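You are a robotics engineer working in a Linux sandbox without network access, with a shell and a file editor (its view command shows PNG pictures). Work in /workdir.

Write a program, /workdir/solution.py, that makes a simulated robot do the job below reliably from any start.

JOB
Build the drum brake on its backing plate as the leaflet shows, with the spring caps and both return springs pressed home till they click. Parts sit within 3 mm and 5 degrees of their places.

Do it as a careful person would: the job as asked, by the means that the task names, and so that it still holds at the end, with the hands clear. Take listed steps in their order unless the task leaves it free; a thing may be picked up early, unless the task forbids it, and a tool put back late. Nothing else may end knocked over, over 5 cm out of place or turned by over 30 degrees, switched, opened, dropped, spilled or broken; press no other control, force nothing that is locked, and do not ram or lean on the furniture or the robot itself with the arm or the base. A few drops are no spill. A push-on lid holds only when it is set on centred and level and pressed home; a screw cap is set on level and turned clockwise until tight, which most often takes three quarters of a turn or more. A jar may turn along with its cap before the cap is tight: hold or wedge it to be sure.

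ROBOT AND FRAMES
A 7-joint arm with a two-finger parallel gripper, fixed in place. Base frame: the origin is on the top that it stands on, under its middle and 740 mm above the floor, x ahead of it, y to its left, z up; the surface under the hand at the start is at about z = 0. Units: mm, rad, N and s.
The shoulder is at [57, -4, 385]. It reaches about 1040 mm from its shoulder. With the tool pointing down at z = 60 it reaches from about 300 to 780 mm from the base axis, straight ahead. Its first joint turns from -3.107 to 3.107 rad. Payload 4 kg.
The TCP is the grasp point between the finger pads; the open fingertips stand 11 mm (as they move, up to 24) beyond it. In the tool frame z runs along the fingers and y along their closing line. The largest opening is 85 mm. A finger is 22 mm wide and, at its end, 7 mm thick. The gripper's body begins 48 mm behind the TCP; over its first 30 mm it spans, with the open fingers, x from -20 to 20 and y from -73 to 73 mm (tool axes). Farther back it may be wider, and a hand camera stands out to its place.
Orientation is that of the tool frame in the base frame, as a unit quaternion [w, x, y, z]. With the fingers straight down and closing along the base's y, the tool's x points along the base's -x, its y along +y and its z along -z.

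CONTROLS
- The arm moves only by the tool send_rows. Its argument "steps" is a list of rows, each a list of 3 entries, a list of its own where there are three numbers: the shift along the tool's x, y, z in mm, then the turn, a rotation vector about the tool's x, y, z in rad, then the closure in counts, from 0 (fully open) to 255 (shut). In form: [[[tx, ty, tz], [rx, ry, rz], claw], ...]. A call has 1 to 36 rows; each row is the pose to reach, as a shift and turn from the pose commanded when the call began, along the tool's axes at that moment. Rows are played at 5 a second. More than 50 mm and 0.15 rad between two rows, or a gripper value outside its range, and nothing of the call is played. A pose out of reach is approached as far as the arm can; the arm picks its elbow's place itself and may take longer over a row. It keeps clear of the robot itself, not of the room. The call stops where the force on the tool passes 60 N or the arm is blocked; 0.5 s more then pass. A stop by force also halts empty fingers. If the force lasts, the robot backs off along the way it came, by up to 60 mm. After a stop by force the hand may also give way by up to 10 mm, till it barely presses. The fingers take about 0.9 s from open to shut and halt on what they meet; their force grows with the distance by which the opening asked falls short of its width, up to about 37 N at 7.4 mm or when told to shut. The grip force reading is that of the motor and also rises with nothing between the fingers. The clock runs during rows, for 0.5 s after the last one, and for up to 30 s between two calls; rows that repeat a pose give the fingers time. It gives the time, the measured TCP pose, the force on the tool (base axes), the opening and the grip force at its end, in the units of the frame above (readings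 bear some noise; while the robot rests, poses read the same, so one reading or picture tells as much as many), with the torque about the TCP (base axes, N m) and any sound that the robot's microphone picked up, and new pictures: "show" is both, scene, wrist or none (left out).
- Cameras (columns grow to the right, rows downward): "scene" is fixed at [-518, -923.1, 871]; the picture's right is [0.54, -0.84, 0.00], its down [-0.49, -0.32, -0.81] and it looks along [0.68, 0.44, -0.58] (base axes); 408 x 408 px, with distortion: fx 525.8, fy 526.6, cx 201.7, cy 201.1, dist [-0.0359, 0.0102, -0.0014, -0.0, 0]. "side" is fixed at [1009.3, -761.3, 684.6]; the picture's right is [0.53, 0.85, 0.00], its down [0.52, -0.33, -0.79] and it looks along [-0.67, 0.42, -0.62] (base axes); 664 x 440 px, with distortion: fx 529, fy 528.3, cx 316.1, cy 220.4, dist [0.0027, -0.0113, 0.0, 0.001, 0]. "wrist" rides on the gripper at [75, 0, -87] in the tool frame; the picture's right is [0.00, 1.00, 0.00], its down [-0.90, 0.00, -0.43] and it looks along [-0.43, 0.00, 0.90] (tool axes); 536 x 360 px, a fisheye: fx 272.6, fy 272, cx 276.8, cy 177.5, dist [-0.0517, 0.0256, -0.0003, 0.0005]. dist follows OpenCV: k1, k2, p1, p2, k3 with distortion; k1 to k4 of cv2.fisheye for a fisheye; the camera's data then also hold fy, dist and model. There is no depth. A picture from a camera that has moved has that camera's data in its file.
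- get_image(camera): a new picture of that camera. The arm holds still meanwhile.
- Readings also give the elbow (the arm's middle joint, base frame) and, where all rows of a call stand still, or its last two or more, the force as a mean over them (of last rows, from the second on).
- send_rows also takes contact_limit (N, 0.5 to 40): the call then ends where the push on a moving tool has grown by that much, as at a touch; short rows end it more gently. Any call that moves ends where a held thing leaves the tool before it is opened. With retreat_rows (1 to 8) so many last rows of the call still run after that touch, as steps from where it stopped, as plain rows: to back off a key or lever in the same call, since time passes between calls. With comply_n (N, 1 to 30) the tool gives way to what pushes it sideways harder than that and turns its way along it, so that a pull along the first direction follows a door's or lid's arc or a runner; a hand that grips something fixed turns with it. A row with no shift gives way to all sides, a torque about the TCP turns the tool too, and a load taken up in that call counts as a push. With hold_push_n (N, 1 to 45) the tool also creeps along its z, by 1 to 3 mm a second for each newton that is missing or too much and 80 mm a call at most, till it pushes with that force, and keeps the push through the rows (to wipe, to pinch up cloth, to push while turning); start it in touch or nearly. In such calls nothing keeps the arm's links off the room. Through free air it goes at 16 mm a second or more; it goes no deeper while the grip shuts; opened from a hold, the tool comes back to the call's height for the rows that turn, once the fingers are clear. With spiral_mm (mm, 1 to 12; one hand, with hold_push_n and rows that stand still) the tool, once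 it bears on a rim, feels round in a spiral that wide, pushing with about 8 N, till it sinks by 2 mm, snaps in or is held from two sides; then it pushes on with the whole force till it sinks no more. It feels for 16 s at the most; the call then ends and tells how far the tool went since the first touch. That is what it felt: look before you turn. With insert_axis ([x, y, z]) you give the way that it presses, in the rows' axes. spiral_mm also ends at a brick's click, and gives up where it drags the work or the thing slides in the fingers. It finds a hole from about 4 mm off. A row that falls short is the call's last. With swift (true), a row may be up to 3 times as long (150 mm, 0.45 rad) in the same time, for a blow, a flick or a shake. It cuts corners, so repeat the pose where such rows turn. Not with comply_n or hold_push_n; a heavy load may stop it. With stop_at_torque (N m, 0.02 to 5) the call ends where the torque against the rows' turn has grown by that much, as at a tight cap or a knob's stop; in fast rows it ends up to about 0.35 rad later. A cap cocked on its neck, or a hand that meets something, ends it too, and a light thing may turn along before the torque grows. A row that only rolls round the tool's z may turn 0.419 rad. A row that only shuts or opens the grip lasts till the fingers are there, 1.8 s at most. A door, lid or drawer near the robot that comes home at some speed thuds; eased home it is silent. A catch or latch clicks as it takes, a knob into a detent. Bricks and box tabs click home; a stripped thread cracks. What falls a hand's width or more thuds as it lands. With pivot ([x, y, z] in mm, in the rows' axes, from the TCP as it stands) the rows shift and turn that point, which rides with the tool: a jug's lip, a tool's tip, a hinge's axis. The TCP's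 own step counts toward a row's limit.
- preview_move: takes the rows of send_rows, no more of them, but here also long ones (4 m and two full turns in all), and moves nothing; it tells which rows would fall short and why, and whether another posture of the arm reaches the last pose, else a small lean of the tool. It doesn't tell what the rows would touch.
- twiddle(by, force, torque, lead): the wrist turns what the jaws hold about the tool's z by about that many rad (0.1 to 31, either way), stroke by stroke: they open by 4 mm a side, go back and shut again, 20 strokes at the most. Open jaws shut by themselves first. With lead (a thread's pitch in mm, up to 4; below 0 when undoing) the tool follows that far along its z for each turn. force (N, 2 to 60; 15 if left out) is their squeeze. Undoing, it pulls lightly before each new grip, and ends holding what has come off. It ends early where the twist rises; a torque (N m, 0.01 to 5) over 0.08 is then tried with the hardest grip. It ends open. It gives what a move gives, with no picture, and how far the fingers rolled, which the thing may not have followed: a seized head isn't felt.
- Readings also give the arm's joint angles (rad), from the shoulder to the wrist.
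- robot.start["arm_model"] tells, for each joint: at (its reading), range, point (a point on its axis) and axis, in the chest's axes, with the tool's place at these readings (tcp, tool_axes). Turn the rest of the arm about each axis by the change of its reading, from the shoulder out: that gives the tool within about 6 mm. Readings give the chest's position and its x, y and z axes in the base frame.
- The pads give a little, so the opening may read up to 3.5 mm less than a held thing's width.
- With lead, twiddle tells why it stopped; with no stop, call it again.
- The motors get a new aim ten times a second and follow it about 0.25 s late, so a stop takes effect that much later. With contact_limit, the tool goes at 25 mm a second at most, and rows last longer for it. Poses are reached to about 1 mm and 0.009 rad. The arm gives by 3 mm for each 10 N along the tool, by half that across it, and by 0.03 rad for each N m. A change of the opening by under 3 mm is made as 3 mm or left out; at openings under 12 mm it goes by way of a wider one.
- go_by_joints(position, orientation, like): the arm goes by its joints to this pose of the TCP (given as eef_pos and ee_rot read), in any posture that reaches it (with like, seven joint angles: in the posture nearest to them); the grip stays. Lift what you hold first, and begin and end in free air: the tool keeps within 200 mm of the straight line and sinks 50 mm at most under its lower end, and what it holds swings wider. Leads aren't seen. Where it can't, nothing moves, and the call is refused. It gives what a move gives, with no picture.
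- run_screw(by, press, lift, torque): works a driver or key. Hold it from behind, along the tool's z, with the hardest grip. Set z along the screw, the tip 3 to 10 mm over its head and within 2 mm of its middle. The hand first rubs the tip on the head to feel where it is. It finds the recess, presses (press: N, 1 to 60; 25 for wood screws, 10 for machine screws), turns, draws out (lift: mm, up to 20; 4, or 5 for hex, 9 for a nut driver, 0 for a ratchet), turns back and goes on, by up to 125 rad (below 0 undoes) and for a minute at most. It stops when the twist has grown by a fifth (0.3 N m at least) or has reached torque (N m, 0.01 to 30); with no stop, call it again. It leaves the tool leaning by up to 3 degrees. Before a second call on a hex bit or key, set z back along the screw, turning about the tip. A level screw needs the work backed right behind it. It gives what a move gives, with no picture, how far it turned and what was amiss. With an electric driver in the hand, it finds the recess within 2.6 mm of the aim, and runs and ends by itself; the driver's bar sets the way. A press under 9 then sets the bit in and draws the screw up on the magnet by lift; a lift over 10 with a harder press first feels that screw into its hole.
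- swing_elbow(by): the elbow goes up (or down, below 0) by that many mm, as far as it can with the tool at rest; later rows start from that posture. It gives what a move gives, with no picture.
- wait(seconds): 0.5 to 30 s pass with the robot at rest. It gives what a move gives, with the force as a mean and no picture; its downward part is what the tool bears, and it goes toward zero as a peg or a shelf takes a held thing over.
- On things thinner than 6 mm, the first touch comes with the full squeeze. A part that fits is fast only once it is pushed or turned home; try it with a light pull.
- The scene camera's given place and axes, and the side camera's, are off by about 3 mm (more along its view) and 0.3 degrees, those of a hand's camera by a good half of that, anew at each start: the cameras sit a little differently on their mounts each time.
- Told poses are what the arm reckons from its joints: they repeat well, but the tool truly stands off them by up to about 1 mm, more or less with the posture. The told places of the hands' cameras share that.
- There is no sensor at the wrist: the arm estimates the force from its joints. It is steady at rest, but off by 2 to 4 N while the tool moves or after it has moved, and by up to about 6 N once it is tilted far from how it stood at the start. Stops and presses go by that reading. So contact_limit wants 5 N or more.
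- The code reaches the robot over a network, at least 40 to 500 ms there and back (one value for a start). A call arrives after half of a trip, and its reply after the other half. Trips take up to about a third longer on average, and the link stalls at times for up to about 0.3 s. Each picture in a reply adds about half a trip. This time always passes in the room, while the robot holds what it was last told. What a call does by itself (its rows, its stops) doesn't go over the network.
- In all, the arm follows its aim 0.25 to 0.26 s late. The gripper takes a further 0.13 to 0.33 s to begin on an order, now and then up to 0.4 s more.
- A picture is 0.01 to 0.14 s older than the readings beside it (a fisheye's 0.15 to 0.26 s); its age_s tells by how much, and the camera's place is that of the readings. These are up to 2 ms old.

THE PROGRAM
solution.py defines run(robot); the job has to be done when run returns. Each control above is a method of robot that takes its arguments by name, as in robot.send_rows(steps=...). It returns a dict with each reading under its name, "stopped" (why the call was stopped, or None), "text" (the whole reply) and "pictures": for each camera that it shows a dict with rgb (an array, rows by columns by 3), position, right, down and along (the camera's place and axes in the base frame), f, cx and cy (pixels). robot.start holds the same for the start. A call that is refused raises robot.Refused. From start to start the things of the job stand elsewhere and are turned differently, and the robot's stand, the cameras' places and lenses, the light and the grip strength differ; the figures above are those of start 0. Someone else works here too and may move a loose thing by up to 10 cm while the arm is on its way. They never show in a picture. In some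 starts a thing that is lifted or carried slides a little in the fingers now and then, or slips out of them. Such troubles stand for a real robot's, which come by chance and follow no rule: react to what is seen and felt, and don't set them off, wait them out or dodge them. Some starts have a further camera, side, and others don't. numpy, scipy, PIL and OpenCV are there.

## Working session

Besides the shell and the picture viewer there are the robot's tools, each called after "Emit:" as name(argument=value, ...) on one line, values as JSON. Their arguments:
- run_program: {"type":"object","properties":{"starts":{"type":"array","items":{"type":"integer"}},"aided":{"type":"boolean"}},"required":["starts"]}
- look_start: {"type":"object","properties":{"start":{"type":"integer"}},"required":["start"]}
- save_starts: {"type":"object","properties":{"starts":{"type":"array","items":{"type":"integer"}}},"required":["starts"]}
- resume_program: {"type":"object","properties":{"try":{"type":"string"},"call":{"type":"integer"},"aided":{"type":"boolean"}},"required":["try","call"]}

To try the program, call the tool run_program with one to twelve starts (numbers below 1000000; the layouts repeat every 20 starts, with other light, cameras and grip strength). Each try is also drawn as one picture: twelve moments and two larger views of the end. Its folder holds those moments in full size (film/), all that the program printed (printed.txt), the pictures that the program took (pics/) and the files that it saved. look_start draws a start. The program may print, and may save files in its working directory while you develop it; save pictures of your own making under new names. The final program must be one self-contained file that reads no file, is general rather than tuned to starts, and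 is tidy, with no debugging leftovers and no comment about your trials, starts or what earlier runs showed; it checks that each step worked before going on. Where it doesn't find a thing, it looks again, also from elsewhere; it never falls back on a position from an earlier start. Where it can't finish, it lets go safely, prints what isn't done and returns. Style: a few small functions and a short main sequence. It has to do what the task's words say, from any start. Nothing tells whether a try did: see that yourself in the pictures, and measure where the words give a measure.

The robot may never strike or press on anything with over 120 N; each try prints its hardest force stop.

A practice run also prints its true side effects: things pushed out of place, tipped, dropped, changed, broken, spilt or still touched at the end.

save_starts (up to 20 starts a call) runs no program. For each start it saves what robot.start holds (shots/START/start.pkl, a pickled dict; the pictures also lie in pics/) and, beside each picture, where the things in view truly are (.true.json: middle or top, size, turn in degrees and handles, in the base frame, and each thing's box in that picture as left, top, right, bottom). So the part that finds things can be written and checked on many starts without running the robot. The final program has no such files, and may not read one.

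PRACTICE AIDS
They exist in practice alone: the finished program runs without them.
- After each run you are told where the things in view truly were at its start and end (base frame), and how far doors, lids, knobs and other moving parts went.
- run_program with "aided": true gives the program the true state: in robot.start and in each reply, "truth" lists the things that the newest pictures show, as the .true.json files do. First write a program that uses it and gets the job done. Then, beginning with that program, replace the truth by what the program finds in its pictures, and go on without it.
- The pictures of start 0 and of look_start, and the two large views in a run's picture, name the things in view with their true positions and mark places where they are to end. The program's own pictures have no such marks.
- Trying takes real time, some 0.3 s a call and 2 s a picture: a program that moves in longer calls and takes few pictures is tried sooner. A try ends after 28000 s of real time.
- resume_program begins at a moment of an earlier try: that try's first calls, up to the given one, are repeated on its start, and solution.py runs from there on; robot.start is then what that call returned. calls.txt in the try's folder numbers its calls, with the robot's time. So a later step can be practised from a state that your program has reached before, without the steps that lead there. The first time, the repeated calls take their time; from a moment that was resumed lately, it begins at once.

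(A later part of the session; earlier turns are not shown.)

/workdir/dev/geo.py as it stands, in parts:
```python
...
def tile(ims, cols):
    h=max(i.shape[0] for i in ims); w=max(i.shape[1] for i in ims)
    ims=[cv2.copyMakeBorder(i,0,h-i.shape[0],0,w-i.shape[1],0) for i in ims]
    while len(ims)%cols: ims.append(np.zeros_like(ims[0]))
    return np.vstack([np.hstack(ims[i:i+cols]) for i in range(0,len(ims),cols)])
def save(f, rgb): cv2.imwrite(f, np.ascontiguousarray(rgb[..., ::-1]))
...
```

View /workdir/start0/pics/000_scene.png

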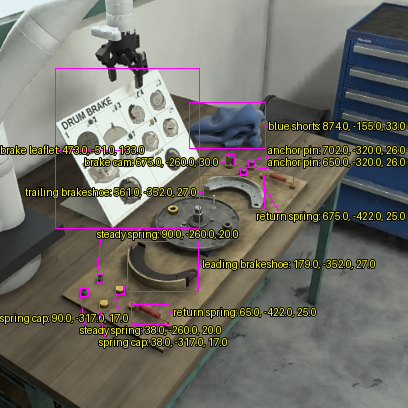

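```bash
cd /workdir; cat dev/mont.py; python -c "
import sys; sys.path.insert(0,'dev')
from geo import *
ims=[];im2=[]
for i in range(20):
    s=pickle.load(open(f'shots/{i}/start.pkl','rb'))
    ims.append(s['pictures']['scene']['rgb']); im2.append(cv2.resize(s['pictures']['side']['rgb'],(408,270)) if 'side' in s['pictures'] else np.zeros((270,408,3),np.uint8))
    print(i, s['eef_pos'], s['ee_rot'], s['joint angles'], s['pictures']['scene']['position'], s['pictures']['side']['position'])
save('pics/sc.png',tile(ims,5)); save('pics/sd.png',tile(im2,5))
"; cat runs/006_start9/printed.txt
```

```text
import sys,cv2,numpy as np
def mont(files,out,cols=2,scale=1.0,rot=False,crop=None):
    ims=[]
    for f in files:
        im=cv2.imread(f)
        if crop: im=im[crop[1]:crop[3],crop[0]:crop[2]]
        if rot: im=cv2.rotate(im,cv2.ROTATE_180)
        im=cv2.resize(im,None,fx=scale,fy=scale,interpolation=cv2.INTER_CUBIC)
        cv2.putText(im,f.split('/')[-1][:-4],(4,14),0,0.5,(0,255,255),1)
        ims.append(im)
    h=max(i.shape[0] for i in ims); w=max(i.shape[1] for i in ims)
    ims=[cv2.copyMakeBorder(i,0,h-i.shape[0],0,w-i.shape[1],0) for i in ims]
    while len(ims)%cols: ims.append(np.zeros_like(ims[0]))
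    cv2.imwrite(out,np.vstack([np.hstack(ims[i:i+cols]) for i in range(0,len(ims),cols)]))
0 [539.5, 7.5, 274.7] [0.0, 0.0, 1.0, 0.0] [-0.607, 0.822, -1.141, 1.567, 0.773, 1.262, 2.482] [-518.  -923.1  871. ] [1009.3 -761.3  684.6]
1 [438.7, 320.2, 296.0] [0.0, 0.0, 1.0, 0.0] [0.588, 0.546, -0.176, 1.494, 0.103, 1.11, 2.356] [ 681.4 -488.1  423.5] [754.6 829.2 838.7]
2 [212.1, 476.8, 284.8] [0.0, 0.0, 1.0, 0.0] [1.15, 0.567, -0.176, 1.497, 0.106, 1.086, 1.794] [ 694.7 -332.5  721.7] [1023.9  814.8  629.7]
3 [194.7, 501.0, 294.4] [0.0, 0.0, 1.0, 0.0] [1.271, 0.59, -0.059, 1.412, 0.037, 1.141, 1.806] [ 781.3 -461.   382.5] [669.7 863.5 838.9]
4 [224.7, -494.8, 293.6] [0.0, 0.001, 1.0, 0.0] [-1.176, 0.592, 0.126, 1.408, -0.077, 1.145, -1.831] [-403.3 -714.   431.2] [1019.4 -543.9  751.2]
5 [521.5, 151.9, 272.1] [0.0, 0.0, 1.0, 0.0] [-0.136, 0.67, -0.756, 1.555, 0.496, 1.115, 2.409] [1047.  -713.3  435.4] [ 954.4 1264.8  773.6]
6 [127.5, -441.3, 357.3] [0.0, 0.0, 1.0, 0.0] [-1.374, 0.368, 0.068, 1.56, -0.026, 1.213, -1.696] [-302.1 -888.3  487.9] [1232.4 -796.5  969.9]
7 [281.5, -464.7, 298.0] [0.0, 0.0, 1.0, 0.0] [-1.094, 0.574, 0.058, 1.426, -0.035, 1.143, -1.984] [ -641.7 -1028.2   554.3] [ 976.2 -987.7 1083.6]
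8 [543.5, 19.5, 264.2] [0.001, 0.0, 1.0, 0.0] [-0.536, 0.785, -1.021, 1.571, 0.709, 1.192, 2.513] [1086.7 -632.4  625.4] [935.9 773.  760.3]
9 [386.5, -375.2, 337.0] [0.0, 0.0, 1.0, 0.0] [-0.806, 0.499, 0.08, 1.422, -0.042, 1.222, -2.25] [-335.6 -653.   675.5] [1023.7 -715.9  675.5]
10 [108.8, -423.5, 327.7] [0.0, 0.001, 1.0, 0.0] [-1.407, 0.353, 0.072, 1.689, -0.028, 1.1, -1.655] [ 623.2 -551.1 1006.6] [ -41.7 -924.9  749.6]
11 [332.6, -437.1, 277.8] [0.001, 0.0, 1.0, 0.0] [-0.979, 0.595, 0.059, 1.457, -0.038, 1.089, -2.094] [ -592.2 -1113.2   426.6] [ 984.4 -733.8  709.9]
12 [418.1, -318.8, 287.6] [0.0, 0.0, 1.0, 0.001] [-0.644, 0.51, 0.131, 1.578, -0.075, 1.059, -2.346] [-379.8 -709.7  515.1] [ 916.1 -665.3  820.8]
13 [543.7, -0.7, 276.0] [0.0, 0.001, 1.0, 0.0] [-0.562, 0.749, -0.981, 1.553, 0.653, 1.196, 2.599] [1315.2 -485.9  474.7] [761.9 855.8 795.6]
14 [83.1, -501.9, 333.8] [0.0, 0.0, 1.0, 0.0] [-1.471, 0.513, 0.089, 1.408, -0.045, 1.222, -1.578] [ -488.5 -1218.    489.5] [ 979.4 -597.8  777.1]
15 [443.5, -263.7, 264.8] [-0.001, -0.001, 1.0, 0.0] [-0.375, 0.522, 0.342, 1.667, -0.201, 0.99, -2.353] [-358.9 -632.4  615.9] [ 927.1 -743.1  778.4]
16 [296.6, 367.1, 339.1] [0.001, -0.002, 1.0, 0.001] [0.923, 0.368, -0.099, 1.628, 0.038, 1.145, 2.114] [1141.6 -503.3  795.9] [1089.4 1437.  1190.8]
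17 [415.7, -350.7, 294.5] [0.0, 0.001, 1.0, -0.001] [-0.74, 0.543, 0.065, 1.492, -0.037, 1.107, -2.332] [-318.4 -643.8  727.2] [1009.8 -694.6  709. ]
18 [203.1, 437.2, 305.9] [0.0, 0.0, 1.0, 0.001] [1.159, 0.456, -0.136, 1.609, 0.068, 1.08, 1.829] [ 735.6 -288.4  738.7] [ 831.8 1289.8  816.4]
19 [457.3, 50.7, 370.2] [0.001, 0.001, 1.0, 0.0] [-0.71, 0.606, -1.361, 1.653, 0.602, 1.384, 2.407] [-242.8 -819.1  636.9] [1074.5 -680.6  636.9]
===== cam
[-0.286, 1.157, 0.326, 0.871, -0.328, 1.155, -1.009]
at           9.6 [ 674.8 -260.1   53.8] F [0.1, -2.3, 0.1] gap 24.3 0.0 None {}
grip         12.0 [ 674.8 -260.1   54.1] F [0.0, -2.3, 0.1] gap 12.2 37.0 None {}
lifted       15.3 [ 674.8 -260.3  147.9] F [0.1, -2.5, -1.2] gap 12.2 37.1 None {}
above        20.0 [ 370.6 -266.5   93.2] F [1.3, -1.3, -1.3] gap 12.2 37.4 None {}
touch        24.7 [ 370.4 -267.6   76.5] F [-1.7, -1.7, 4.6] gap 12.2 36.5 None {}
   left [ 0.1  -0.65 -2.  ]
open         27.3 [ 370.4 -267.5   76.5] F [-0.9, -2.4, -0.7] gap 19.2 0.1 None {}
   truth [('brake cam', [370.0, -267.0, 53.0], 0.0, 0, [34.0, 71.0])]
===== leading
[-1.36, 0.689, -0.04, 2.136, 0.061, 0.312, -0.295]
at           38.4 [ 154.8 -355.1   47.6] F [4.5, 0.8, 14.9] gap 51.8 4.6 None {}
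grip         41.0 [ 151.7 -356.9   52.4] F [-2.0, 1.2, 25.7] gap 20.5 36.4 None {}
lifted       44.4 [ 150.7 -354.8  134.8] F [1.1, -2.6, -4.5] gap 7.0 37.3 None {}
above        48.0 [ 289.5 -345.7  101.6] F [-2.6, 0.7, 15.1] gap 7.0 37.2 None {}
touch        50.0 [ 289.5 -345.8  101.7] F [-0.3, -0.6, -2.1] gap 7.0 36.9 stopped in row 5: the force on the tool changed by as much as was asked; the commanded pose now lies on the row's line, as far along as the tool got {'stopped in row 5': "the force on the tool changed by as much as was asked; the commanded pose now lies on the row's line, as far along as the tool got"}
   left [ 0.2  -0.85 35.76]
spiral       67.5 [ 287.4 -342.6  101.5] F [-1.8, -0.6, 6.6] gap 7.0 36.6 None {'the tool went since the first touch': [-2.1, 3.4, 0.0]}
   left [-1.9   2.35 35.56]
, -0.8, 5.13]
torque: [0.01, -0.03, 0.11]
finger_gap: 7.0
gripper_force: 36.6
joint angles: [-0.97, 0.731, 0.023, 1.986, -0.035, 0.422, -0.518]
elbow: [214.1, -235.0, 698.0]
joints allow a turn about the tool's z of: [3.491, -4.712]
the tool went since the first touch: [-2.1, 3.4, 0.0]
chest position: [-0.0, -0.1, 384.9]
chest axes: [[1.0, 0.0, 0.0001], [0.0, 1.0, -0.0001], [-0.0001, 0.0001, 1.0]]
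open         70.6 [ 287.4 -343.   101.7] F [0.5, -1.9, 0.0] gap 44.8 0.3 None {}
   truth [('leading brakeshoe', [327.0, -301.0, 74.0], -23.0, 31, [24.0, 123.0])]
===== trailing
[-0.449, 1.093, 0.333, 1.072, -0.351, 1.023, -0.771]
at           81.7 [ 589.2 -355.2   42.2] F [1.0, -2.1, -0.4] gap 49.9 0.1 None {}
grip         84.1 [ 589.4 -355.    42.5] F [-0.8, -2.0, -0.1] gap 39.0 36.4 None {}
lifted       87.4 [ 589.3 -354.8  136.8] F [0.2, -1.3, -3.7] gap 39.0 35.8 None {}
above        91.1 [ 451.3 -344.7   95.8] F [3.0, -0.1, -3.4] gap 39.0 36.2 None {}
touch        95.9 [ 451.1 -345.4   81.7] F [0.9, -1.6, -2.3] gap 39.0 36.2 stopped in row 19: the force on the tool changed by as much as was asked; the commanded pose now lies on the row's line, as far along as the tool got {'stopped in row 19': "the force on the tool changed by as much as was asked; the commanded pose now lies on the row's line, as far along as the tool got"}
   left [-0.2  -0.45 15.76]
spiral       104.5 [ 451.7 -344.3   69.7] F [1.0, -1.2, -2.7] gap 39.0 36.1 stopped in row 4: it sank and bears again, or is held from two sides; the commanded pose is now the measured one {'the tool went since the first touch': [0.3, 1.4, -11.0], 'stopped in row 4': 'it sank and bears again, or is held from two sides; the commanded pose is now the measured one'}
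   left [0.4  0.65 3.76]
 0.99, 0.384, 1.525, -0.279, 0.744, -0.632]
elbow: [378.8, -151.0, 614.2]
joints allow a turn about the tool's z of: [2.967, -4.712]
the tool went since the first touch: [0.3, 1.4, -11.0]
chest position: [-0.0, -0.1, 384.9]
chest axes: [[1.0, 0.0, 0.0], [0.0, 1.0, 0.0], [0.0, 0.0, 1.0]]
stopped in row 4: it sank and bears again, or is held from two sides; the commanded pose is now the measured one
open         106.6 [ 451.8 -344.5   69.7] F [1.2, -0.2, -0.6] gap 44.8 0.1 None {}
   truth [('trailing brakeshoe', [422.0, -345.0, 59.0], 5.0, 11, [29.0, 90.0])]
===== anchor 1
[-0.414, 1.162, 0.244, 0.843, -0.246, 1.162, 0.613]
at           119.2 [ 650.7 -319.1   54. ] F [-0.4, -0.9, 0.1] gap 30.7 0.1 None {}
grip         121.5 [ 650.8 -319.2   54.4] F [-0.1, -0.9, 0.4] gap 19.2 36.9 None {}
lifted       124.9 [ 649.9 -319.5  148.5] F [2.3, -2.3, 1.0] gap 19.2 37.0 None {}
above        129.5 [ 352.2 -420.2   97.4] F [0.8, -0.1, 0.1] gap 19.2 36.5 None {}
touch        135.3 [ 352.4 -420.5   76.2] F [-0.6, 0.1, 4.6] gap 19.2 36.3 None {}
   left [ 0.1   0.45 -2.17]
open         137.8 [ 352.4 -420.5   76.2] F [-0.1, -0.8, 0.2] gap 26.2 0.1 None {}
   truth [('anchor pin', [352.0, -421.0, 48.0], 0.0, 0, [34.0, 62.0])]
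===== anchor 2
[-0.407, 1.335, 0.307, 0.435, -0.302, 1.393, 0.536]
at           149.9 [ 702.5 -320.    53.5] F [0.4, -2.5, 0.0] gap 31.7 0.1 None {}
grip         152.2 [ 702.7 -320.1   54. ] F [0.8, -1.9, 0.5] gap 18.9 36.8 None {}
lifted       155.8 [ 702.2 -320.6  148.7] F [0.2, -1.7, -0.1] gap 18.9 37.2 None {}
above        160.6 [ 388.9 -422.6   98.9] F [-0.3, -1.4, 3.4] gap 18.9 36.8 None {}
touch        163.2 [ 388.9 -421.7   97. ] F [1.2, -1.4, 2.9] gap 18.9 36.6 stopped in row 8: the force on the tool changed by as much as was asked; the commanded pose now lies on the row's line, as far along as the tool got {'stopped in row 8': "the force on the tool changed by as much as was asked; the commanded pose now lies on the row's line, as far along as the tool got"}
   left [ 0.6  -0.75 18.63]
spiral       171.4 [ 389.  -421.4   77.4] F [1.3, -0.7, 0.2] gap 18.9 36.7 stopped in row 4: it sank and bears again, or is held from two sides; the commanded pose is now the measured one {'the tool went since the first touch': [0.3, 0.6, -19.0], 'stopped in row 4': 'it sank and bears again, or is held from two sides; the commanded pose is now the measured one'}
   left [ 0.7  -0.45 -0.97]
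 0.951, 0.258, 1.527, -0.332, 0.716, 1.176]
elbow: [305.0, -240.9, 627.9]
joints allow a turn about the tool's z of: [4.712, -2.967]
the tool went since the first touch: [0.3, 0.6, -19.0]
chest position: [-0.0, -0.1, 384.9]
chest axes: [[1.0, 0.0, 0.0], [0.0, 1.0, 0.0], [0.0, 0.0, 1.0]]
stopped in row 4: it sank and bears again, or is held from two sides; the commanded pose is now the measured one
open         173.5 [ 389.  -421.4   77.3] F [1.5, -1.0, -0.1] gap 26.2 0.1 None {}
   truth [('anchor pin', [352.0, -421.0, 48.0], 0.0, 0, [34.0, 62.0]), ('anchor pin', [388.0, -421.0, 50.0], 0.0, 0, [36.0, 64.0])]
===== steady 1
[-1.501, 0.637, -0.052, 2.466, 0.644, 0.051, 0.815]
at           184.5 [  90.3 -259.8   38.7] F [0.5, -0.2, -0.5] gap 26.2 0.1 None {}
grip         186.8 [  90.4 -260.    38.9] F [1.0, -0.3, -0.4] gap 14.7 35.9 None {}
lifted       190.4 [  90.2 -259.6  134.1] F [1.5, -1.0, 1.4] gap 14.7 37.1 None {}
above        194.6 [ 296.  -345.   107.6] F [1.0, -0.7, 2.5] gap 14.7 37.3 None {}
touch        197.4 [ 296.2 -345.5  105.6] F [0.7, -1.2, 4.2] gap 14.7 36.9 stopped in row 9: the force on the tool changed by as much as was asked; the commanded pose now lies on the row's line, as far along as the tool got {'stopped in row 9': "the force on the tool changed by as much as was asked; the commanded pose now lies on the row's line, as far along as the tool got"}
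   left [ 0.9  -0.55 25.63]
spiral       214.5 [ 297.3 -345.6  106.4] F [1.6, 3.4, 8.7] gap 14.7 37.3 None {'the tool went since the first touch': [1.0, -0.1, 0.8]}
   left [ 2.   -0.65 26.43]
 0.85, 7.85]
torque: [0.44, 0.32, -0.02]
finger_gap: 14.7
gripper_force: 37.3
joint angles: [-1.194, 0.764, -0.321, 1.948, 0.469, 0.501, 0.565]
elbow: [161.0, -272.0, 690.1]
joints allow a turn about the tool's z of: [5.061, -3.142]
the tool went since the first touch: [1.0, -0.1, 0.8]
chest position: [-0.0, -0.1, 384.9]
chest axes: [[1.0, 0.0, 0.0001], [0.0, 1.0, -0.0001], [-0.0001, 0.0001, 1.0]]
open         217.5 [ 297.4 -343.5  107.7] F [-1.1, 0.2, 1.1] gap 22.4 0.1 None {}
   truth []
===== steady 2
[-1.695, 0.639, -0.049, 2.468, 0.724, 0.045, 0.935]
at           228.1 [  38.2 -260.9   39.5] F [1.9, -0.7, -0.9] gap 27.5 0.0 None {}
grip         230.5 [  38.2 -260.8   39.5] F [1.8, -0.8, -1.1] gap 14.7 36.9 None {}
lifted       233.8 [  38.5 -260.5  134.6] F [0.2, -1.9, -0.4] gap 14.4 37.2 None {}
above        240.3 [ 445.1 -345.9  107.5] F [0.8, -0.3, -0.7] gap 14.4 36.3 None {}
touch        248.0 [ 445.6 -345.1   79.6] F [0.0, -2.7, -0.3] gap 14.4 36.8 stopped in row 32: the force on the tool changed by as much as was asked; the commanded pose now lies on the row's line, as far along as the tool got {'stopped in row 32': "the force on the tool changed by as much as was asked; the commanded pose now lies on the row's line, as far along as the tool got"}
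   left [ 0.3  -0.15 -0.37]
open         250.1 [ 445.5 -345.1   79.6] F [-0.2, -2.9, -0.7] gap 22.4 0.2 None {}
   truth [('steady spring', [445.0, -345.0, 61.0], -11.0, 0, [53.0, 69.0])]
===== cap 1
[-1.618, 0.679, -0.19, 2.278, 0.555, 0.234, 0.925]
at           261.3 [  90.7 -316.7   37.8] F [1.1, -0.9, -0.4] gap 32.3 0.0 None {}
grip         263.4 [  90.7 -316.8   38. ] F [1.5, -1.4, -0.6] gap 19.8 36.7 None {}
lifted       266.8 [  89.7 -316.8  132.7] F [1.2, -2.1, -0.5] gap 19.8 36.9 None {}
above        270.9 [ 295.6 -345.8  106.8] F [0.1, -0.9, -1.6] gap 19.8 36.5 None {}
touch        275.1 [ 295.5 -345.5   96. ] F [1.9, -2.9, -0.4] gap 19.8 37.4 stopped in row 16: the force on the tool changed by as much as was asked; the commanded pose now lies on the row's line, as far along as the tool got {'stopped in row 16': "the force on the tool changed by as much as was asked; the commanded pose now lies on the row's line, as far along as the tool got"}
   left [ 0.2  -0.55  3.16]
press        278.7 [ 297.1 -345.4   73.9] F [0.0, 4.2, 18.6] gap 19.5 37.0 None {'heard': 'snap'}
   left [  1.8   -0.45 -18.94]
t_force: [0.0, 4.2, 18.6]
mean force: [0.08, 2.83, 16.55]
torque: [0.19, 0.05, 0.03]
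finger_gap: 19.5
gripper_force: 37.0
joint angles: [-1.126, 0.824, -0.222, 1.96, 0.429, 0.396, 0.578]
elbow: [188.1, -280.1, 671.7]
joints allow a turn about the tool's z of: [5.061, -3.142]
chest position: [-0.1, 0.0, 384.9]
chest axes: [[1.0, 0.0, 0.0002], [0.0, 1.0, -0.0002], [-0.0002, 0.0002, 1.0]]
heard: snap
ease         280.1 [ 297.1 -345.4   73.9] F [1.6, 2.3, 8.4] gap 19.5 36.8 None {}
open         282.5 [ 297.1 -345.4   73.8] F [0.1, -0.8, 1.2] gap 27.2 0.0 None {}
   truth [('spring cap', [295.0, -346.0, 74.0], 0.0, 0, [69.0, 79.0])]
===== cap 2
[-1.791, 0.679, -0.194, 2.281, 0.543, 0.227, 1.103]
at           292.8 [  39.2 -317.3   37.1] F [0.6, -3.1, -0.4] gap 32.3 0.1 None {}
grip         295.3 [  39.2 -317.4   37.3] F [0.5, -2.8, -0.3] gap 19.8 36.6 None {}
lifted       298.9 [  38.5 -317.3  133.2] F [0.6, -2.6, -1.4] gap 19.8 37.3 None {}
above        304.3 [ 445.  -345.4  106.5] F [0.4, -1.0, -1.6] gap 19.8 37.1 None {}
touch        308.5 [ 445.9 -345.2   95.5] F [-0.9, -2.8, 1.4] gap 19.8 36.6 stopped in row 16: the force on the tool changed by as much as was asked; the commanded pose now lies on the row's line, as far along as the tool got {'stopped in row 16': "the force on the tool changed by as much as was asked; the commanded pose now lies on the row's line, as far along as the tool got"}
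   left [ 0.6  -0.25  2.66]
press        312.1 [ 447.7 -345.2   76.8] F [-3.4, 3.7, 23.2] gap 19.5 36.7 None {'heard': 'snap'}
   left [  2.4   -0.25 -16.04]
orce: [-3.4, 3.7, 23.2]
mean force: [-2.0, 2.31, 17.21]
torque: [0.45, -0.04, 0.06]
finger_gap: 19.5
gripper_force: 36.7
joint angles: [-0.888, 0.941, -0.262, 1.593, 0.353, 0.648, 0.443]
elbow: [269.9, -265.9, 633.9]
joints allow a turn about the tool's z of: [4.538, -3.142]
chest position: [-0.1, 0.0, 384.9]
chest axes: [[1.0, 0.0, 0.0004], [0.0, 1.0, -0.0003], [-0.0004, 0.0003, 1.0]]
heard: snap
ease         313.4 [ 447.7 -345.3   76.8] F [1.3, 1.3, 11.5] gap 19.5 37.0 None {}
open         315.8 [ 447.7 -345.2   76.8] F [-0.1, -2.4, -0.7] gap 27.5 0.1 None {}
   truth [('spring cap', [295.0, -346.0, 74.0], 0.0, 0, [69.0, 79.0]), ('spring cap', [445.0, -346.0, 74.0], 0.0, 0, [69.0, 79.0])]
===== return 1
[-1.662, 0.74, -0.145, 1.943, 0.213, 0.473, 1.365]
at           327.4 [  65.6 -421.9   47.8] F [0.6, -1.7, 0.3] gap 64.3 0.1 None {}
grip         329.7 [  65.6 -422.    48.2] F [0.6, -1.4, 0.5] gap 54.1 36.7 None {}
lifted       333.1 [  65.5 -422.4  142.9] F [0.2, -1.7, 0.4] gap 54.1 36.5 None {}
above        338.4 [ 370.  -290.9   91.9] F [0.2, -2.3, -0.5] gap 54.1 36.4 None {}
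touch        343.4 [ 370.2 -291.4   78.5] F [2.3, -2.3, 1.9] gap 54.1 36.2 stopped in row 20: the force on the tool changed by as much as was asked; the commanded pose now lies on the row's line, as far along as the tool got {'stopped in row 20': "the force on the tool changed by as much as was asked; the commanded pose now lies on the row's line, as far along as the tool got"}
   left [-0.1  -0.45  2.09]
press        347.0 [ 370.4 -291.9   75.9] F [-3.1, 0.8, 25.1] gap 54.1 36.7 None {'heard': 'snap'}
   left [ 0.1  -0.95 -0.51]
rce: [-3.1, 0.8, 25.1]
mean force: [-2.56, 0.25, 22.53]
torque: [0.22, 0.29, 0.06]
finger_gap: 54.1
gripper_force: 36.7
joint angles: [-0.592, 0.817, 0.244, 1.946, -0.445, 0.429, -0.398]
elbow: [312.0, -176.0, 672.0]
joints allow a turn about the tool's z of: [3.316, -4.887]
chest position: [-0.1, 0.0, 384.9]
chest axes: [[1.0, 0.0, 0.0003], [0.0, 1.0, -0.0002], [-0.0003, 0.0002, 1.0]]
heard: snap
ease         348.4 [ 370.4 -291.9   75.9] F [-0.1, -1.8, 9.5] gap 54.1 36.7 None {}
open         350.6 [ 370.4 -291.9   75.9] F [0.9, -1.2, 0.1] gap 60.8 0.1 None {}
   truth [('return spring', [370.0, -292.0, 54.0], 0.0, 0, [42.0, 66.0])]
===== return 2
[-0.586, 1.3, 0.218, 0.534, -0.309, 1.211, 0.728]
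at           363.4 [ 672.9 -422.4   49.1] F [-0.2, -1.6, -1.5] gap 64.0 0.0 None {}
grip         365.8 [ 673.4 -422.2   49.6] F [-0.3, -0.9, 2.7] gap 54.1 36.2 None {}
lifted       369.2 [ 672.6 -422.5  143.7] F [1.2, -1.8, -0.4] gap 54.1 35.8 None {}
above        374.6 [ 370.3 -397.3   91.8] F [-0.3, -0.4, 0.0] gap 54.1 35.8 None {}
touch        379.1 [ 370.3 -397.7   79.4] F [-1.4, -1.1, 0.4] gap 54.1 35.9 stopped in row 18: the force on the tool changed by as much as was asked; the commanded pose now lies on the row's line, as far along as the tool got {'stopped in row 18': "the force on the tool changed by as much as was asked; the commanded pose now lies on the row's line, as far along as the tool got"}
   left [ 0.   -1.04  2.45]
press        382.7 [ 370.5 -398.    75.8] F [-4.9, 7.2, 23.6] gap 54.1 36.2 None {'heard': 'snap'}
   left [ 0.2  -1.34 -1.15]
force: [-4.9, 7.2, 23.6]
mean force: [-4.64, 5.99, 21.32]
torque: [0.29, 0.14, 0.04]
finger_gap: 54.1
gripper_force: 36.2
joint angles: [-0.525, 0.918, 0.515, 1.789, -0.7, 0.494, -0.108]
elbow: [347.0, -174.0, 638.0]
joints allow a turn about the tool's z of: [3.316, -4.712]
chest position: [-0.1, 0.0, 384.9]
chest axes: [[1.0, 0.0, 0.0003], [0.0, 1.0, -0.0003], [-0.0003, 0.0003, 1.0]]
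heard: snap
ease         384.1 [ 370.5 -398.    75.9] F [-2.5, 3.9, 11.4] gap 54.1 36.0 None {}
open         386.5 [ 370.5 -398.    75.8] F [-0.4, -0.6, 0.5] gap 60.8 0.1 None {}
   truth [('return spring', [370.0, -292.0, 54.0], 0.0, 0, [42.0, 66.0]), ('return spring', [370.0, -400.0, 54.0], 0.0, 0, [42.0, 66.0])]
```

View /workdir/pics/sc.png

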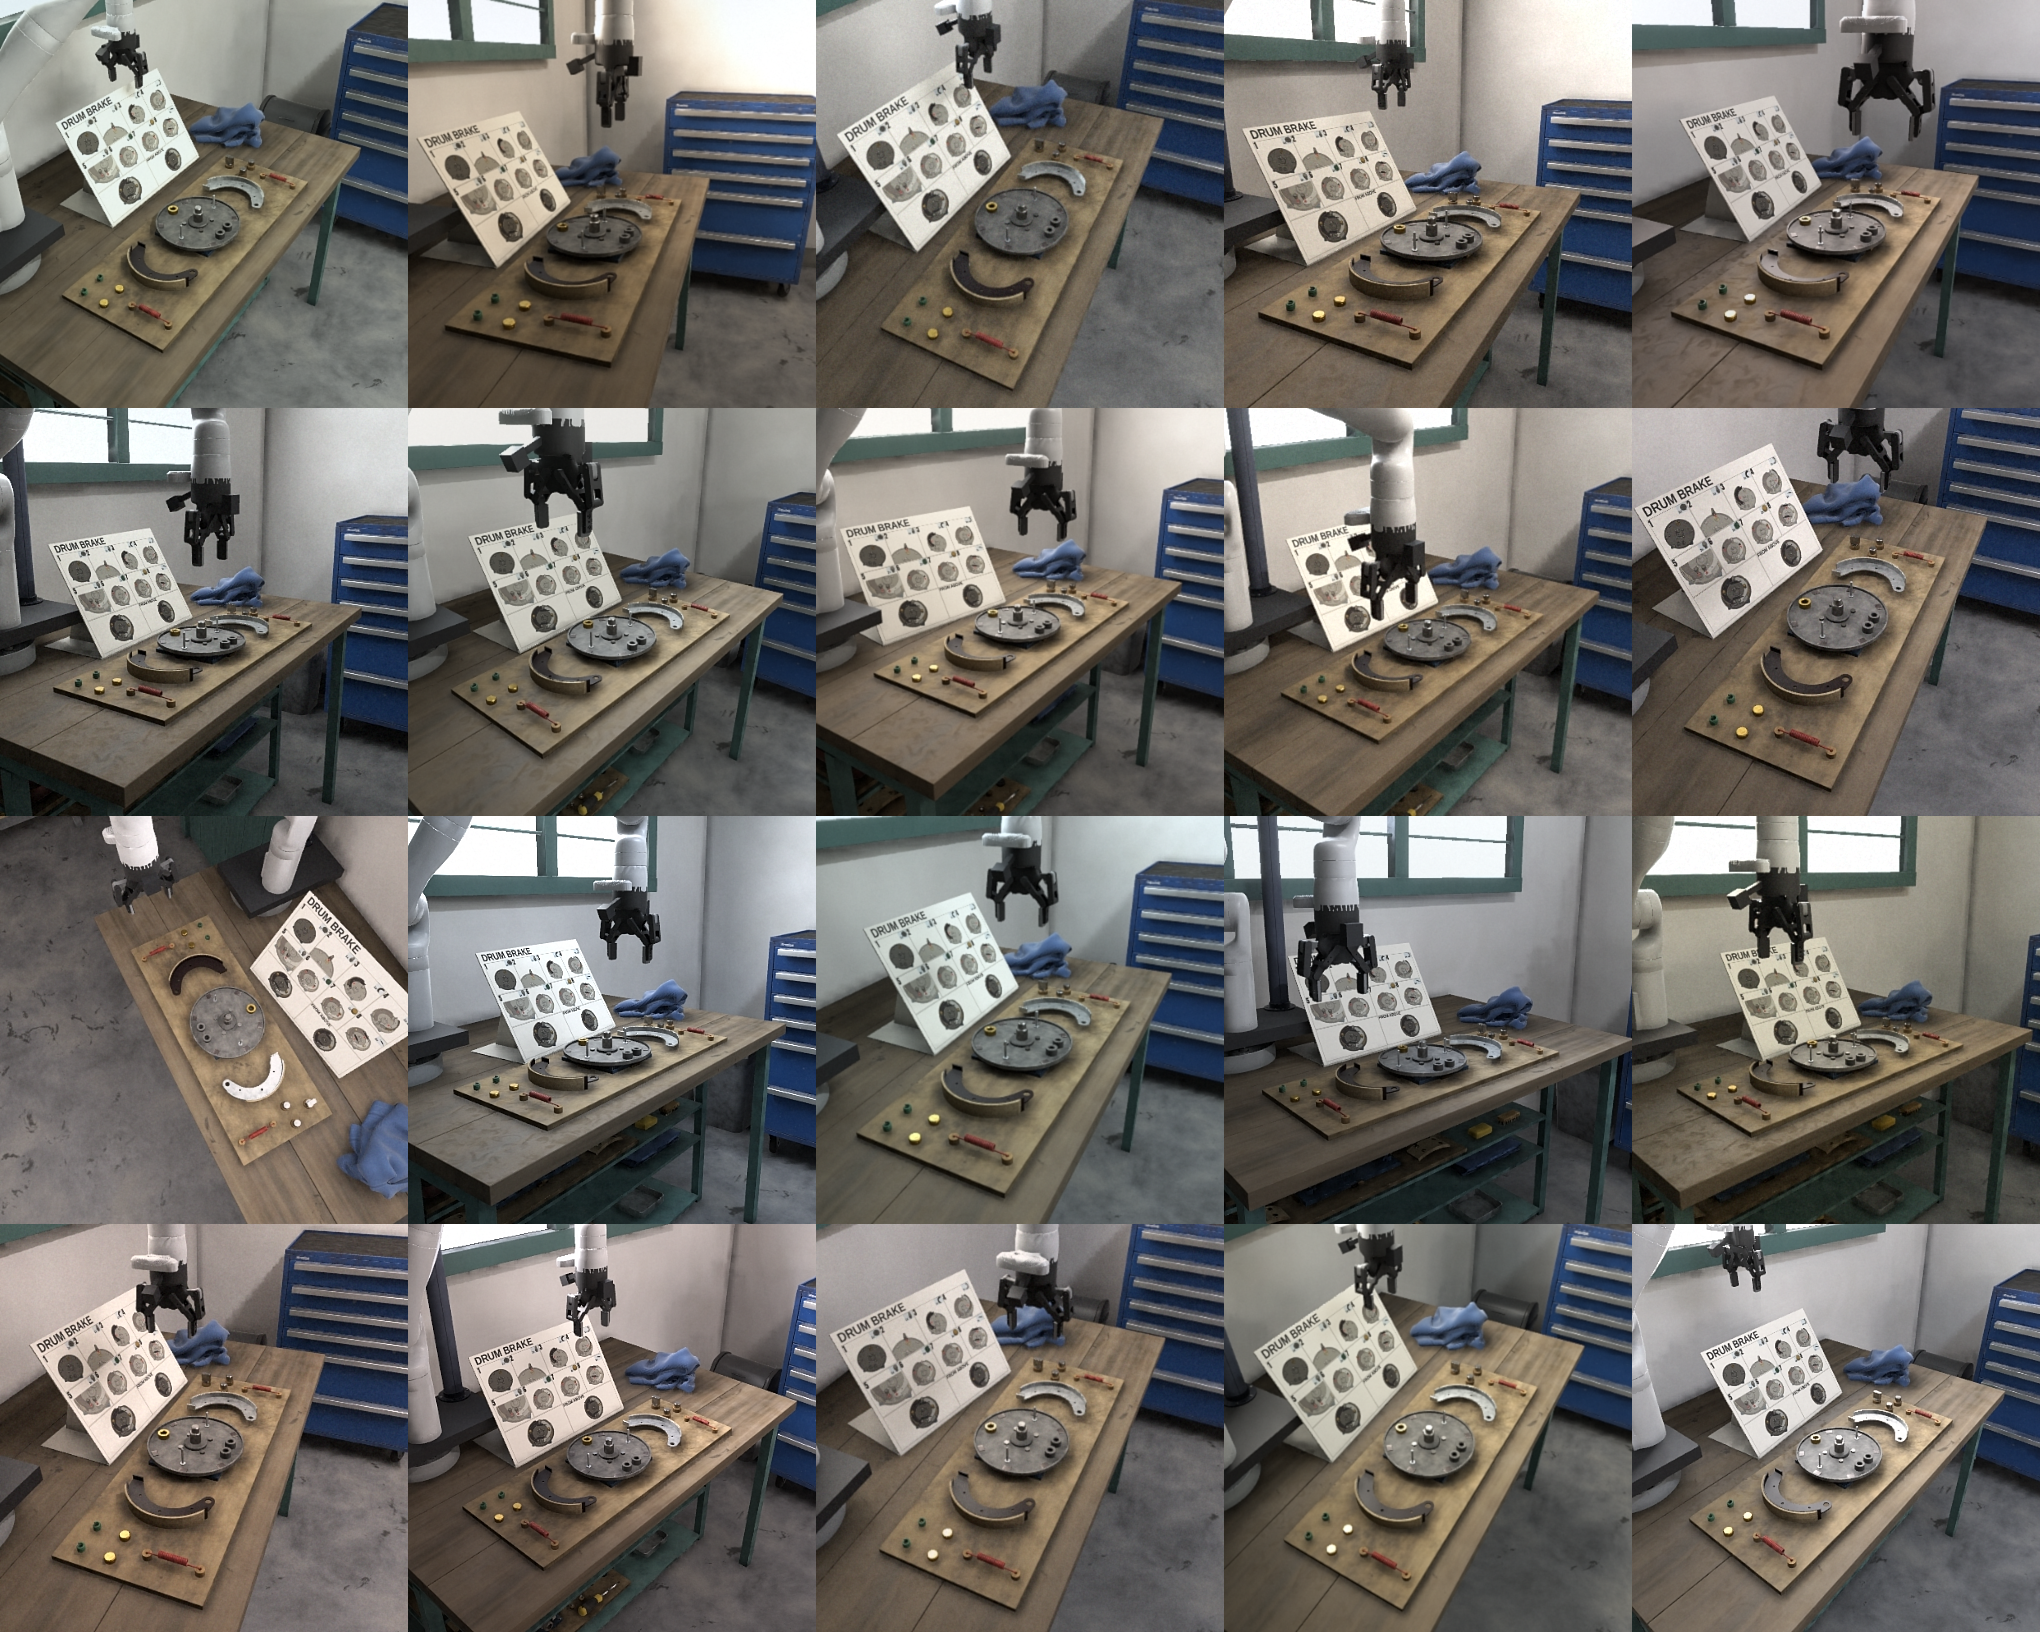

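View /workdir/pics/sd.png

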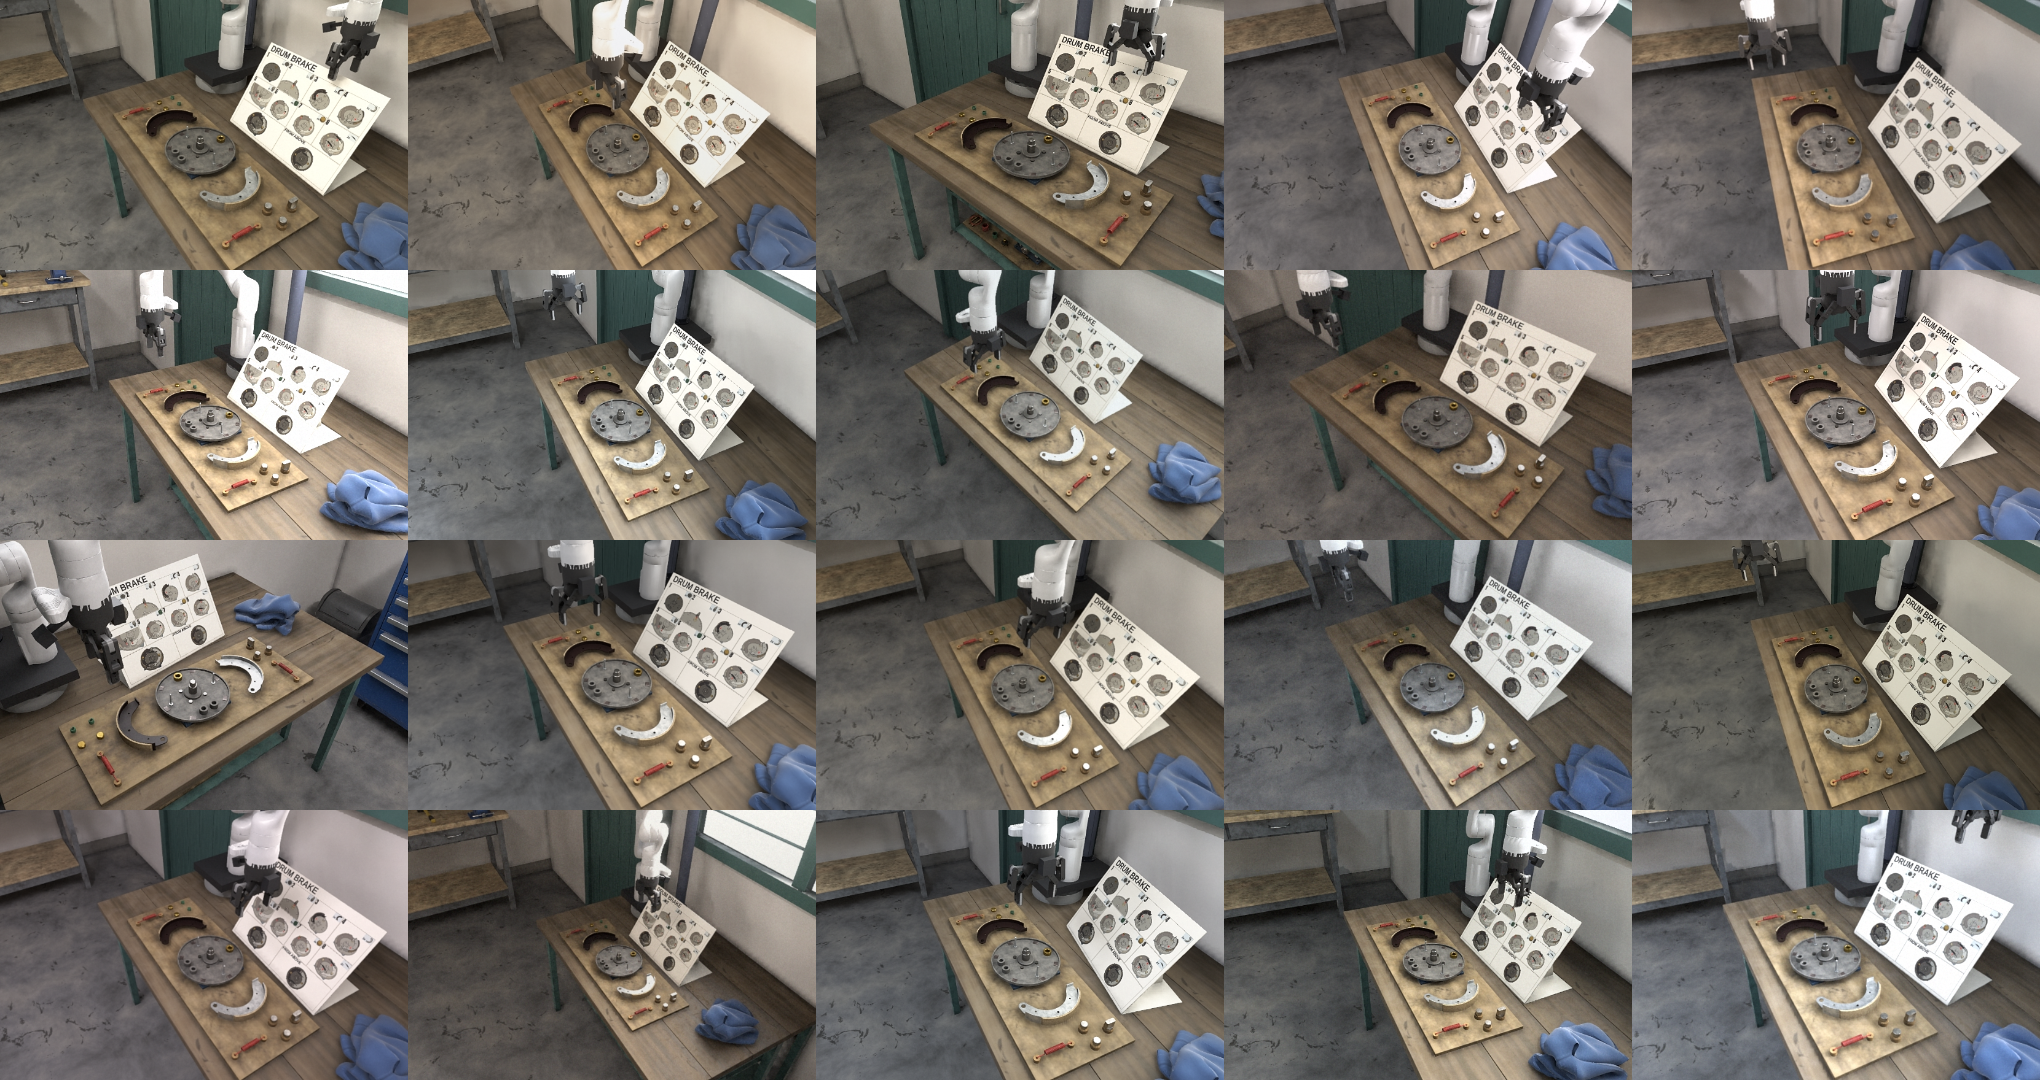

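```bash
cd /workdir; python -c "
import sys; sys.path.insert(0,'dev')
from geo import *
L=pickle.load(open('dev/survey.pkl','rb'))
for i,(t,r) in enumerate(L): print(i,t,r['eef_pos'],np.round(r['pictures']['wrist']['position']), np.round(r['pictures']['wrist']['along'],2), r['finger_gap'])
save('pics/a1.png',tile([L[i][1]['pictures']['wrist']['rgb'] for i in (0,8,11,16,21,25,26,28,29)],3))
L=pickle.load(open('dev/log6.pkl','rb'))
print([ (i,t) for i,(t,r) in enumerate(L)])
D=dict(L)
save('pics/a2.png',tile([D[k]['pictures']['wrist']['rgb'] for k in ('cam hover','cam above','trailing hover','trailing lifted','anchor 1 hover','anchor 1 above','steady 2 hover','steady 2 above','cap 2 above','return 1 hover','return 1 above','end')],3))
"
```

```text
0 plate [370.0, -341.8, 153.4] [ 370. -401.  252.] [ 0.    0.27 -0.96] 85.1
1 plate [371.9, -343.4, 153.6] [ 331. -384.  253.] [ 0.18  0.18 -0.97] 85.1
2 plate [372.0, -345.3, 153.7] [ 314. -345.  253.] [ 0.26 -0.01 -0.97] 85.1
3 plate [371.6, -343.2, 153.7] [ 331. -385.  253.] [ 0.18  0.19 -0.96] 85.1
4 plate [368.6, -343.2, 153.7] [ 409. -384.  253.] [-0.18  0.18 -0.97] 85.1
5 plate [367.5, -344.6, 154.0] [ 426. -344.  253.] [-0.26 -0.   -0.97] 85.1
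6 plate [368.3, -346.9, 152.7] [ 410. -306.  252.] [-0.19 -0.18 -0.97] 85.1
7 plate [369.9, -347.3, 154.3] [ 370. -289.  253.] [ 0.   -0.26 -0.96] 85.1
8 plate low [369.1, -420.9, 108.7] [ 369. -521.  166.] [ 0.    0.71 -0.71] 85.1
9 plate low [370.0, -443.7, 93.8] [ 369. -559.  104.] [ 0.01  0.94 -0.35] 85.1
10 plate low [271.2, -376.8, 109.8] [ 215. -473.  139.] [ 0.44  0.75 -0.5 ] 85.1
11 lead [188.0, -347.1, 106.8] [ 138. -376.  206.] [ 0.23  0.13 -0.97] 85.1
12 lead [178.4, -341.5, 106.7] [ 178. -400.  206.] [-0.    0.26 -0.97] 85.1
13 lead [170.3, -347.3, 105.5] [ 221. -377.  205.] [-0.23  0.13 -0.96] 85.1
14 lead [169.9, -356.7, 107.6] [ 220. -328.  207.] [-0.22 -0.13 -0.97] 85.1
15 lead low [178.2, -427.6, 82.6] [ 178. -539.  112.] [ 0.    0.87 -0.5 ] 85.1
16 trail [569.3, -345.4, 105.4] [ 520. -375.  205.] [ 0.22  0.13 -0.97] 85.1
17 trail [561.1, -342.3, 106.2] [ 561. -401.  206.] [ 0.    0.26 -0.96] 85.1
18 trail [552.2, -346.5, 106.9] [ 602. -376.  206.] [-0.23  0.13 -0.97] 85.1
19 trail [551.9, -357.7, 106.7] [ 602. -328.  206.] [-0.23 -0.13 -0.96] 85.1
20 trail low [561.0, -407.7, 108.6] [ 561. -512.  156.] [ 0.    0.77 -0.64] 85.1
21 cam pins [675.3, -274.2, 85.5] [ 676. -333.  184.] [-0.01  0.26 -0.97] 85.1
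22 cam pins [680.8, -286.7, 86.9] [ 617. -324.  175.] [ 0.37  0.21 -0.91] 85.1
23 cam pins [651.0, -303.3, 81.1] [ 554. -359.  110.] [ 0.75  0.43 -0.5 ] 85.1
24 cam pins [647.6, -290.7, 80.7] [ 536. -291.  110.] [ 0.87 -0.   -0.5 ] 85.1
25 ret [643.6, -422.9, 73.0] [ 530. -423.   92.] [ 0.91 -0.   -0.42] 85.1
26 small [82.4, -286.4, 76.2] [  82. -346.  174.] [ 0.    0.28 -0.96] 85.1
27 small [64.5, -314.0, 66.1] [  64. -425.   95.] [ 0.    0.87 -0.5 ] 85.1
28 small [62.6, -296.2, 69.7] [ -19. -344.  136.] [ 0.55  0.32 -0.77] 85.1
29 ret [38.2, -421.6, 66.2] [ -77. -421.   75.] [ 0.94 -0.   -0.34] 85.1
30 ret [65.8, -400.4, 78.6] [  65. -450.  182.] [ 0.01  0.18 -0.98] 85.1
31 claw [66.3, -400.6, 148.3] [  66. -450.  252.] [ 0.01  0.18 -0.98] 65.3
32 claw [66.3, -400.6, 148.2] [  66. -450.  252.] [ 0.01  0.18 -0.98] 45.1
33 claw [66.3, -400.6, 148.2] [  66. -450.  252.] [ 0.01  0.18 -0.98] 25.3
34 claw [66.3, -400.5, 148.2] [  66. -450.  252.] [ 0.01  0.18 -0.98] 18.2
35 claw [66.3, -400.5, 148.1] [  66. -450.  252.] [ 0.01  0.18 -0.98] 11.2
36 claw [66.3, -400.5, 148.1] [  66. -450.  252.] [ 0.01  0.18 -0.98] 0.0
[(0, 'cam hover'), (1, 'cam at'), (2, 'cam grip'), (3, 'cam lifted'), (4, 'cam above'), (5, 'cam touch'), (6, 'cam done'), (7, 'leading hover'), (8, 'leading at'), (9, 'leading grip'), (10, 'leading lifted'), (11, 'leading above'), (12, 'leading touch'), (13, 'leading spiral'), (14, 'leading done'), (15, 'trailing hover'), (16, 'trailing at'), (17, 'trailing grip'), (18, 'trailing lifted'), (19, 'trailing above'), (20, 'trailing touch'), (21, 'trailing spiral'), (22, 'trailing done'), (23, 'anchor 1 hover'), (24, 'anchor 1 at'), (25, 'anchor 1 grip'), (26, 'anchor 1 lifted'), (27, 'anchor 1 above'), (28, 'anchor 1 touch'), (29, 'anchor 1 done'), (30, 'anchor 2 hover'),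 (31, 'anchor 2 at'), (32, 'anchor 2 grip'), (33, 'anchor 2 lifted'), (34, 'anchor 2 above'), (35, 'anchor 2 touch'), (36, 'anchor 2 spiral'), (37, 'anchor 2 done'), (38, 'steady 1 hover'), (39, 'steady 1 at'), (40, 'steady 1 grip'), (41, 'steady 1 lifted'), (42, 'steady 1 above'), (43, 'steady 1 touch'), (44, 'steady 1 spiral'), (45, 'steady 1 done'), (46, 'steady 2 hover'), (47, 'steady 2 at'), (48, 'steady 2 grip'), (49, 'steady 2 lifted'), (50, 'steady 2 above'), (51, 'steady 2 touch'), (52, 'steady 2 done'), (53, 'cap 1 hover'), (54, 'cap 1 at'), (55, 'cap 1 grip'), (56, 'cap 1 lifted'), (57, 'cap 1 above'), (58, 'cap 1 touch'), (59, 'cap 1 press'), (60, 'cap 1 done'), (61, 'cap 2 hover'), (62, 'cap 2 at'), (63, 'cap 2 grip'), (64, 'cap 2 lifted'), (65, 'cap 2 above'), (66, 'cap 2 touch'), (67, 'cap 2 press'), (68, 'cap 2 done'), (69, 'return 1 hover'), (70, 'return 1 at'), (71, 'return 1 grip'), (72, 'return 1 lifted'), (73, 'return 1 above'), (74, 'return 1 touch'), (75, 'return 1 press'), (76, 'return 1 done'), (77, 'return 2 hover'), (78, 'return 2 at'), (79, 'return 2 grip'), (80, 'return 2 lifted'), (81, 'return 2 above'), (82, 'return 2 touch'), (83, 'return 2 press'), (84, 'return 2 done'), (85, 'end')]
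```

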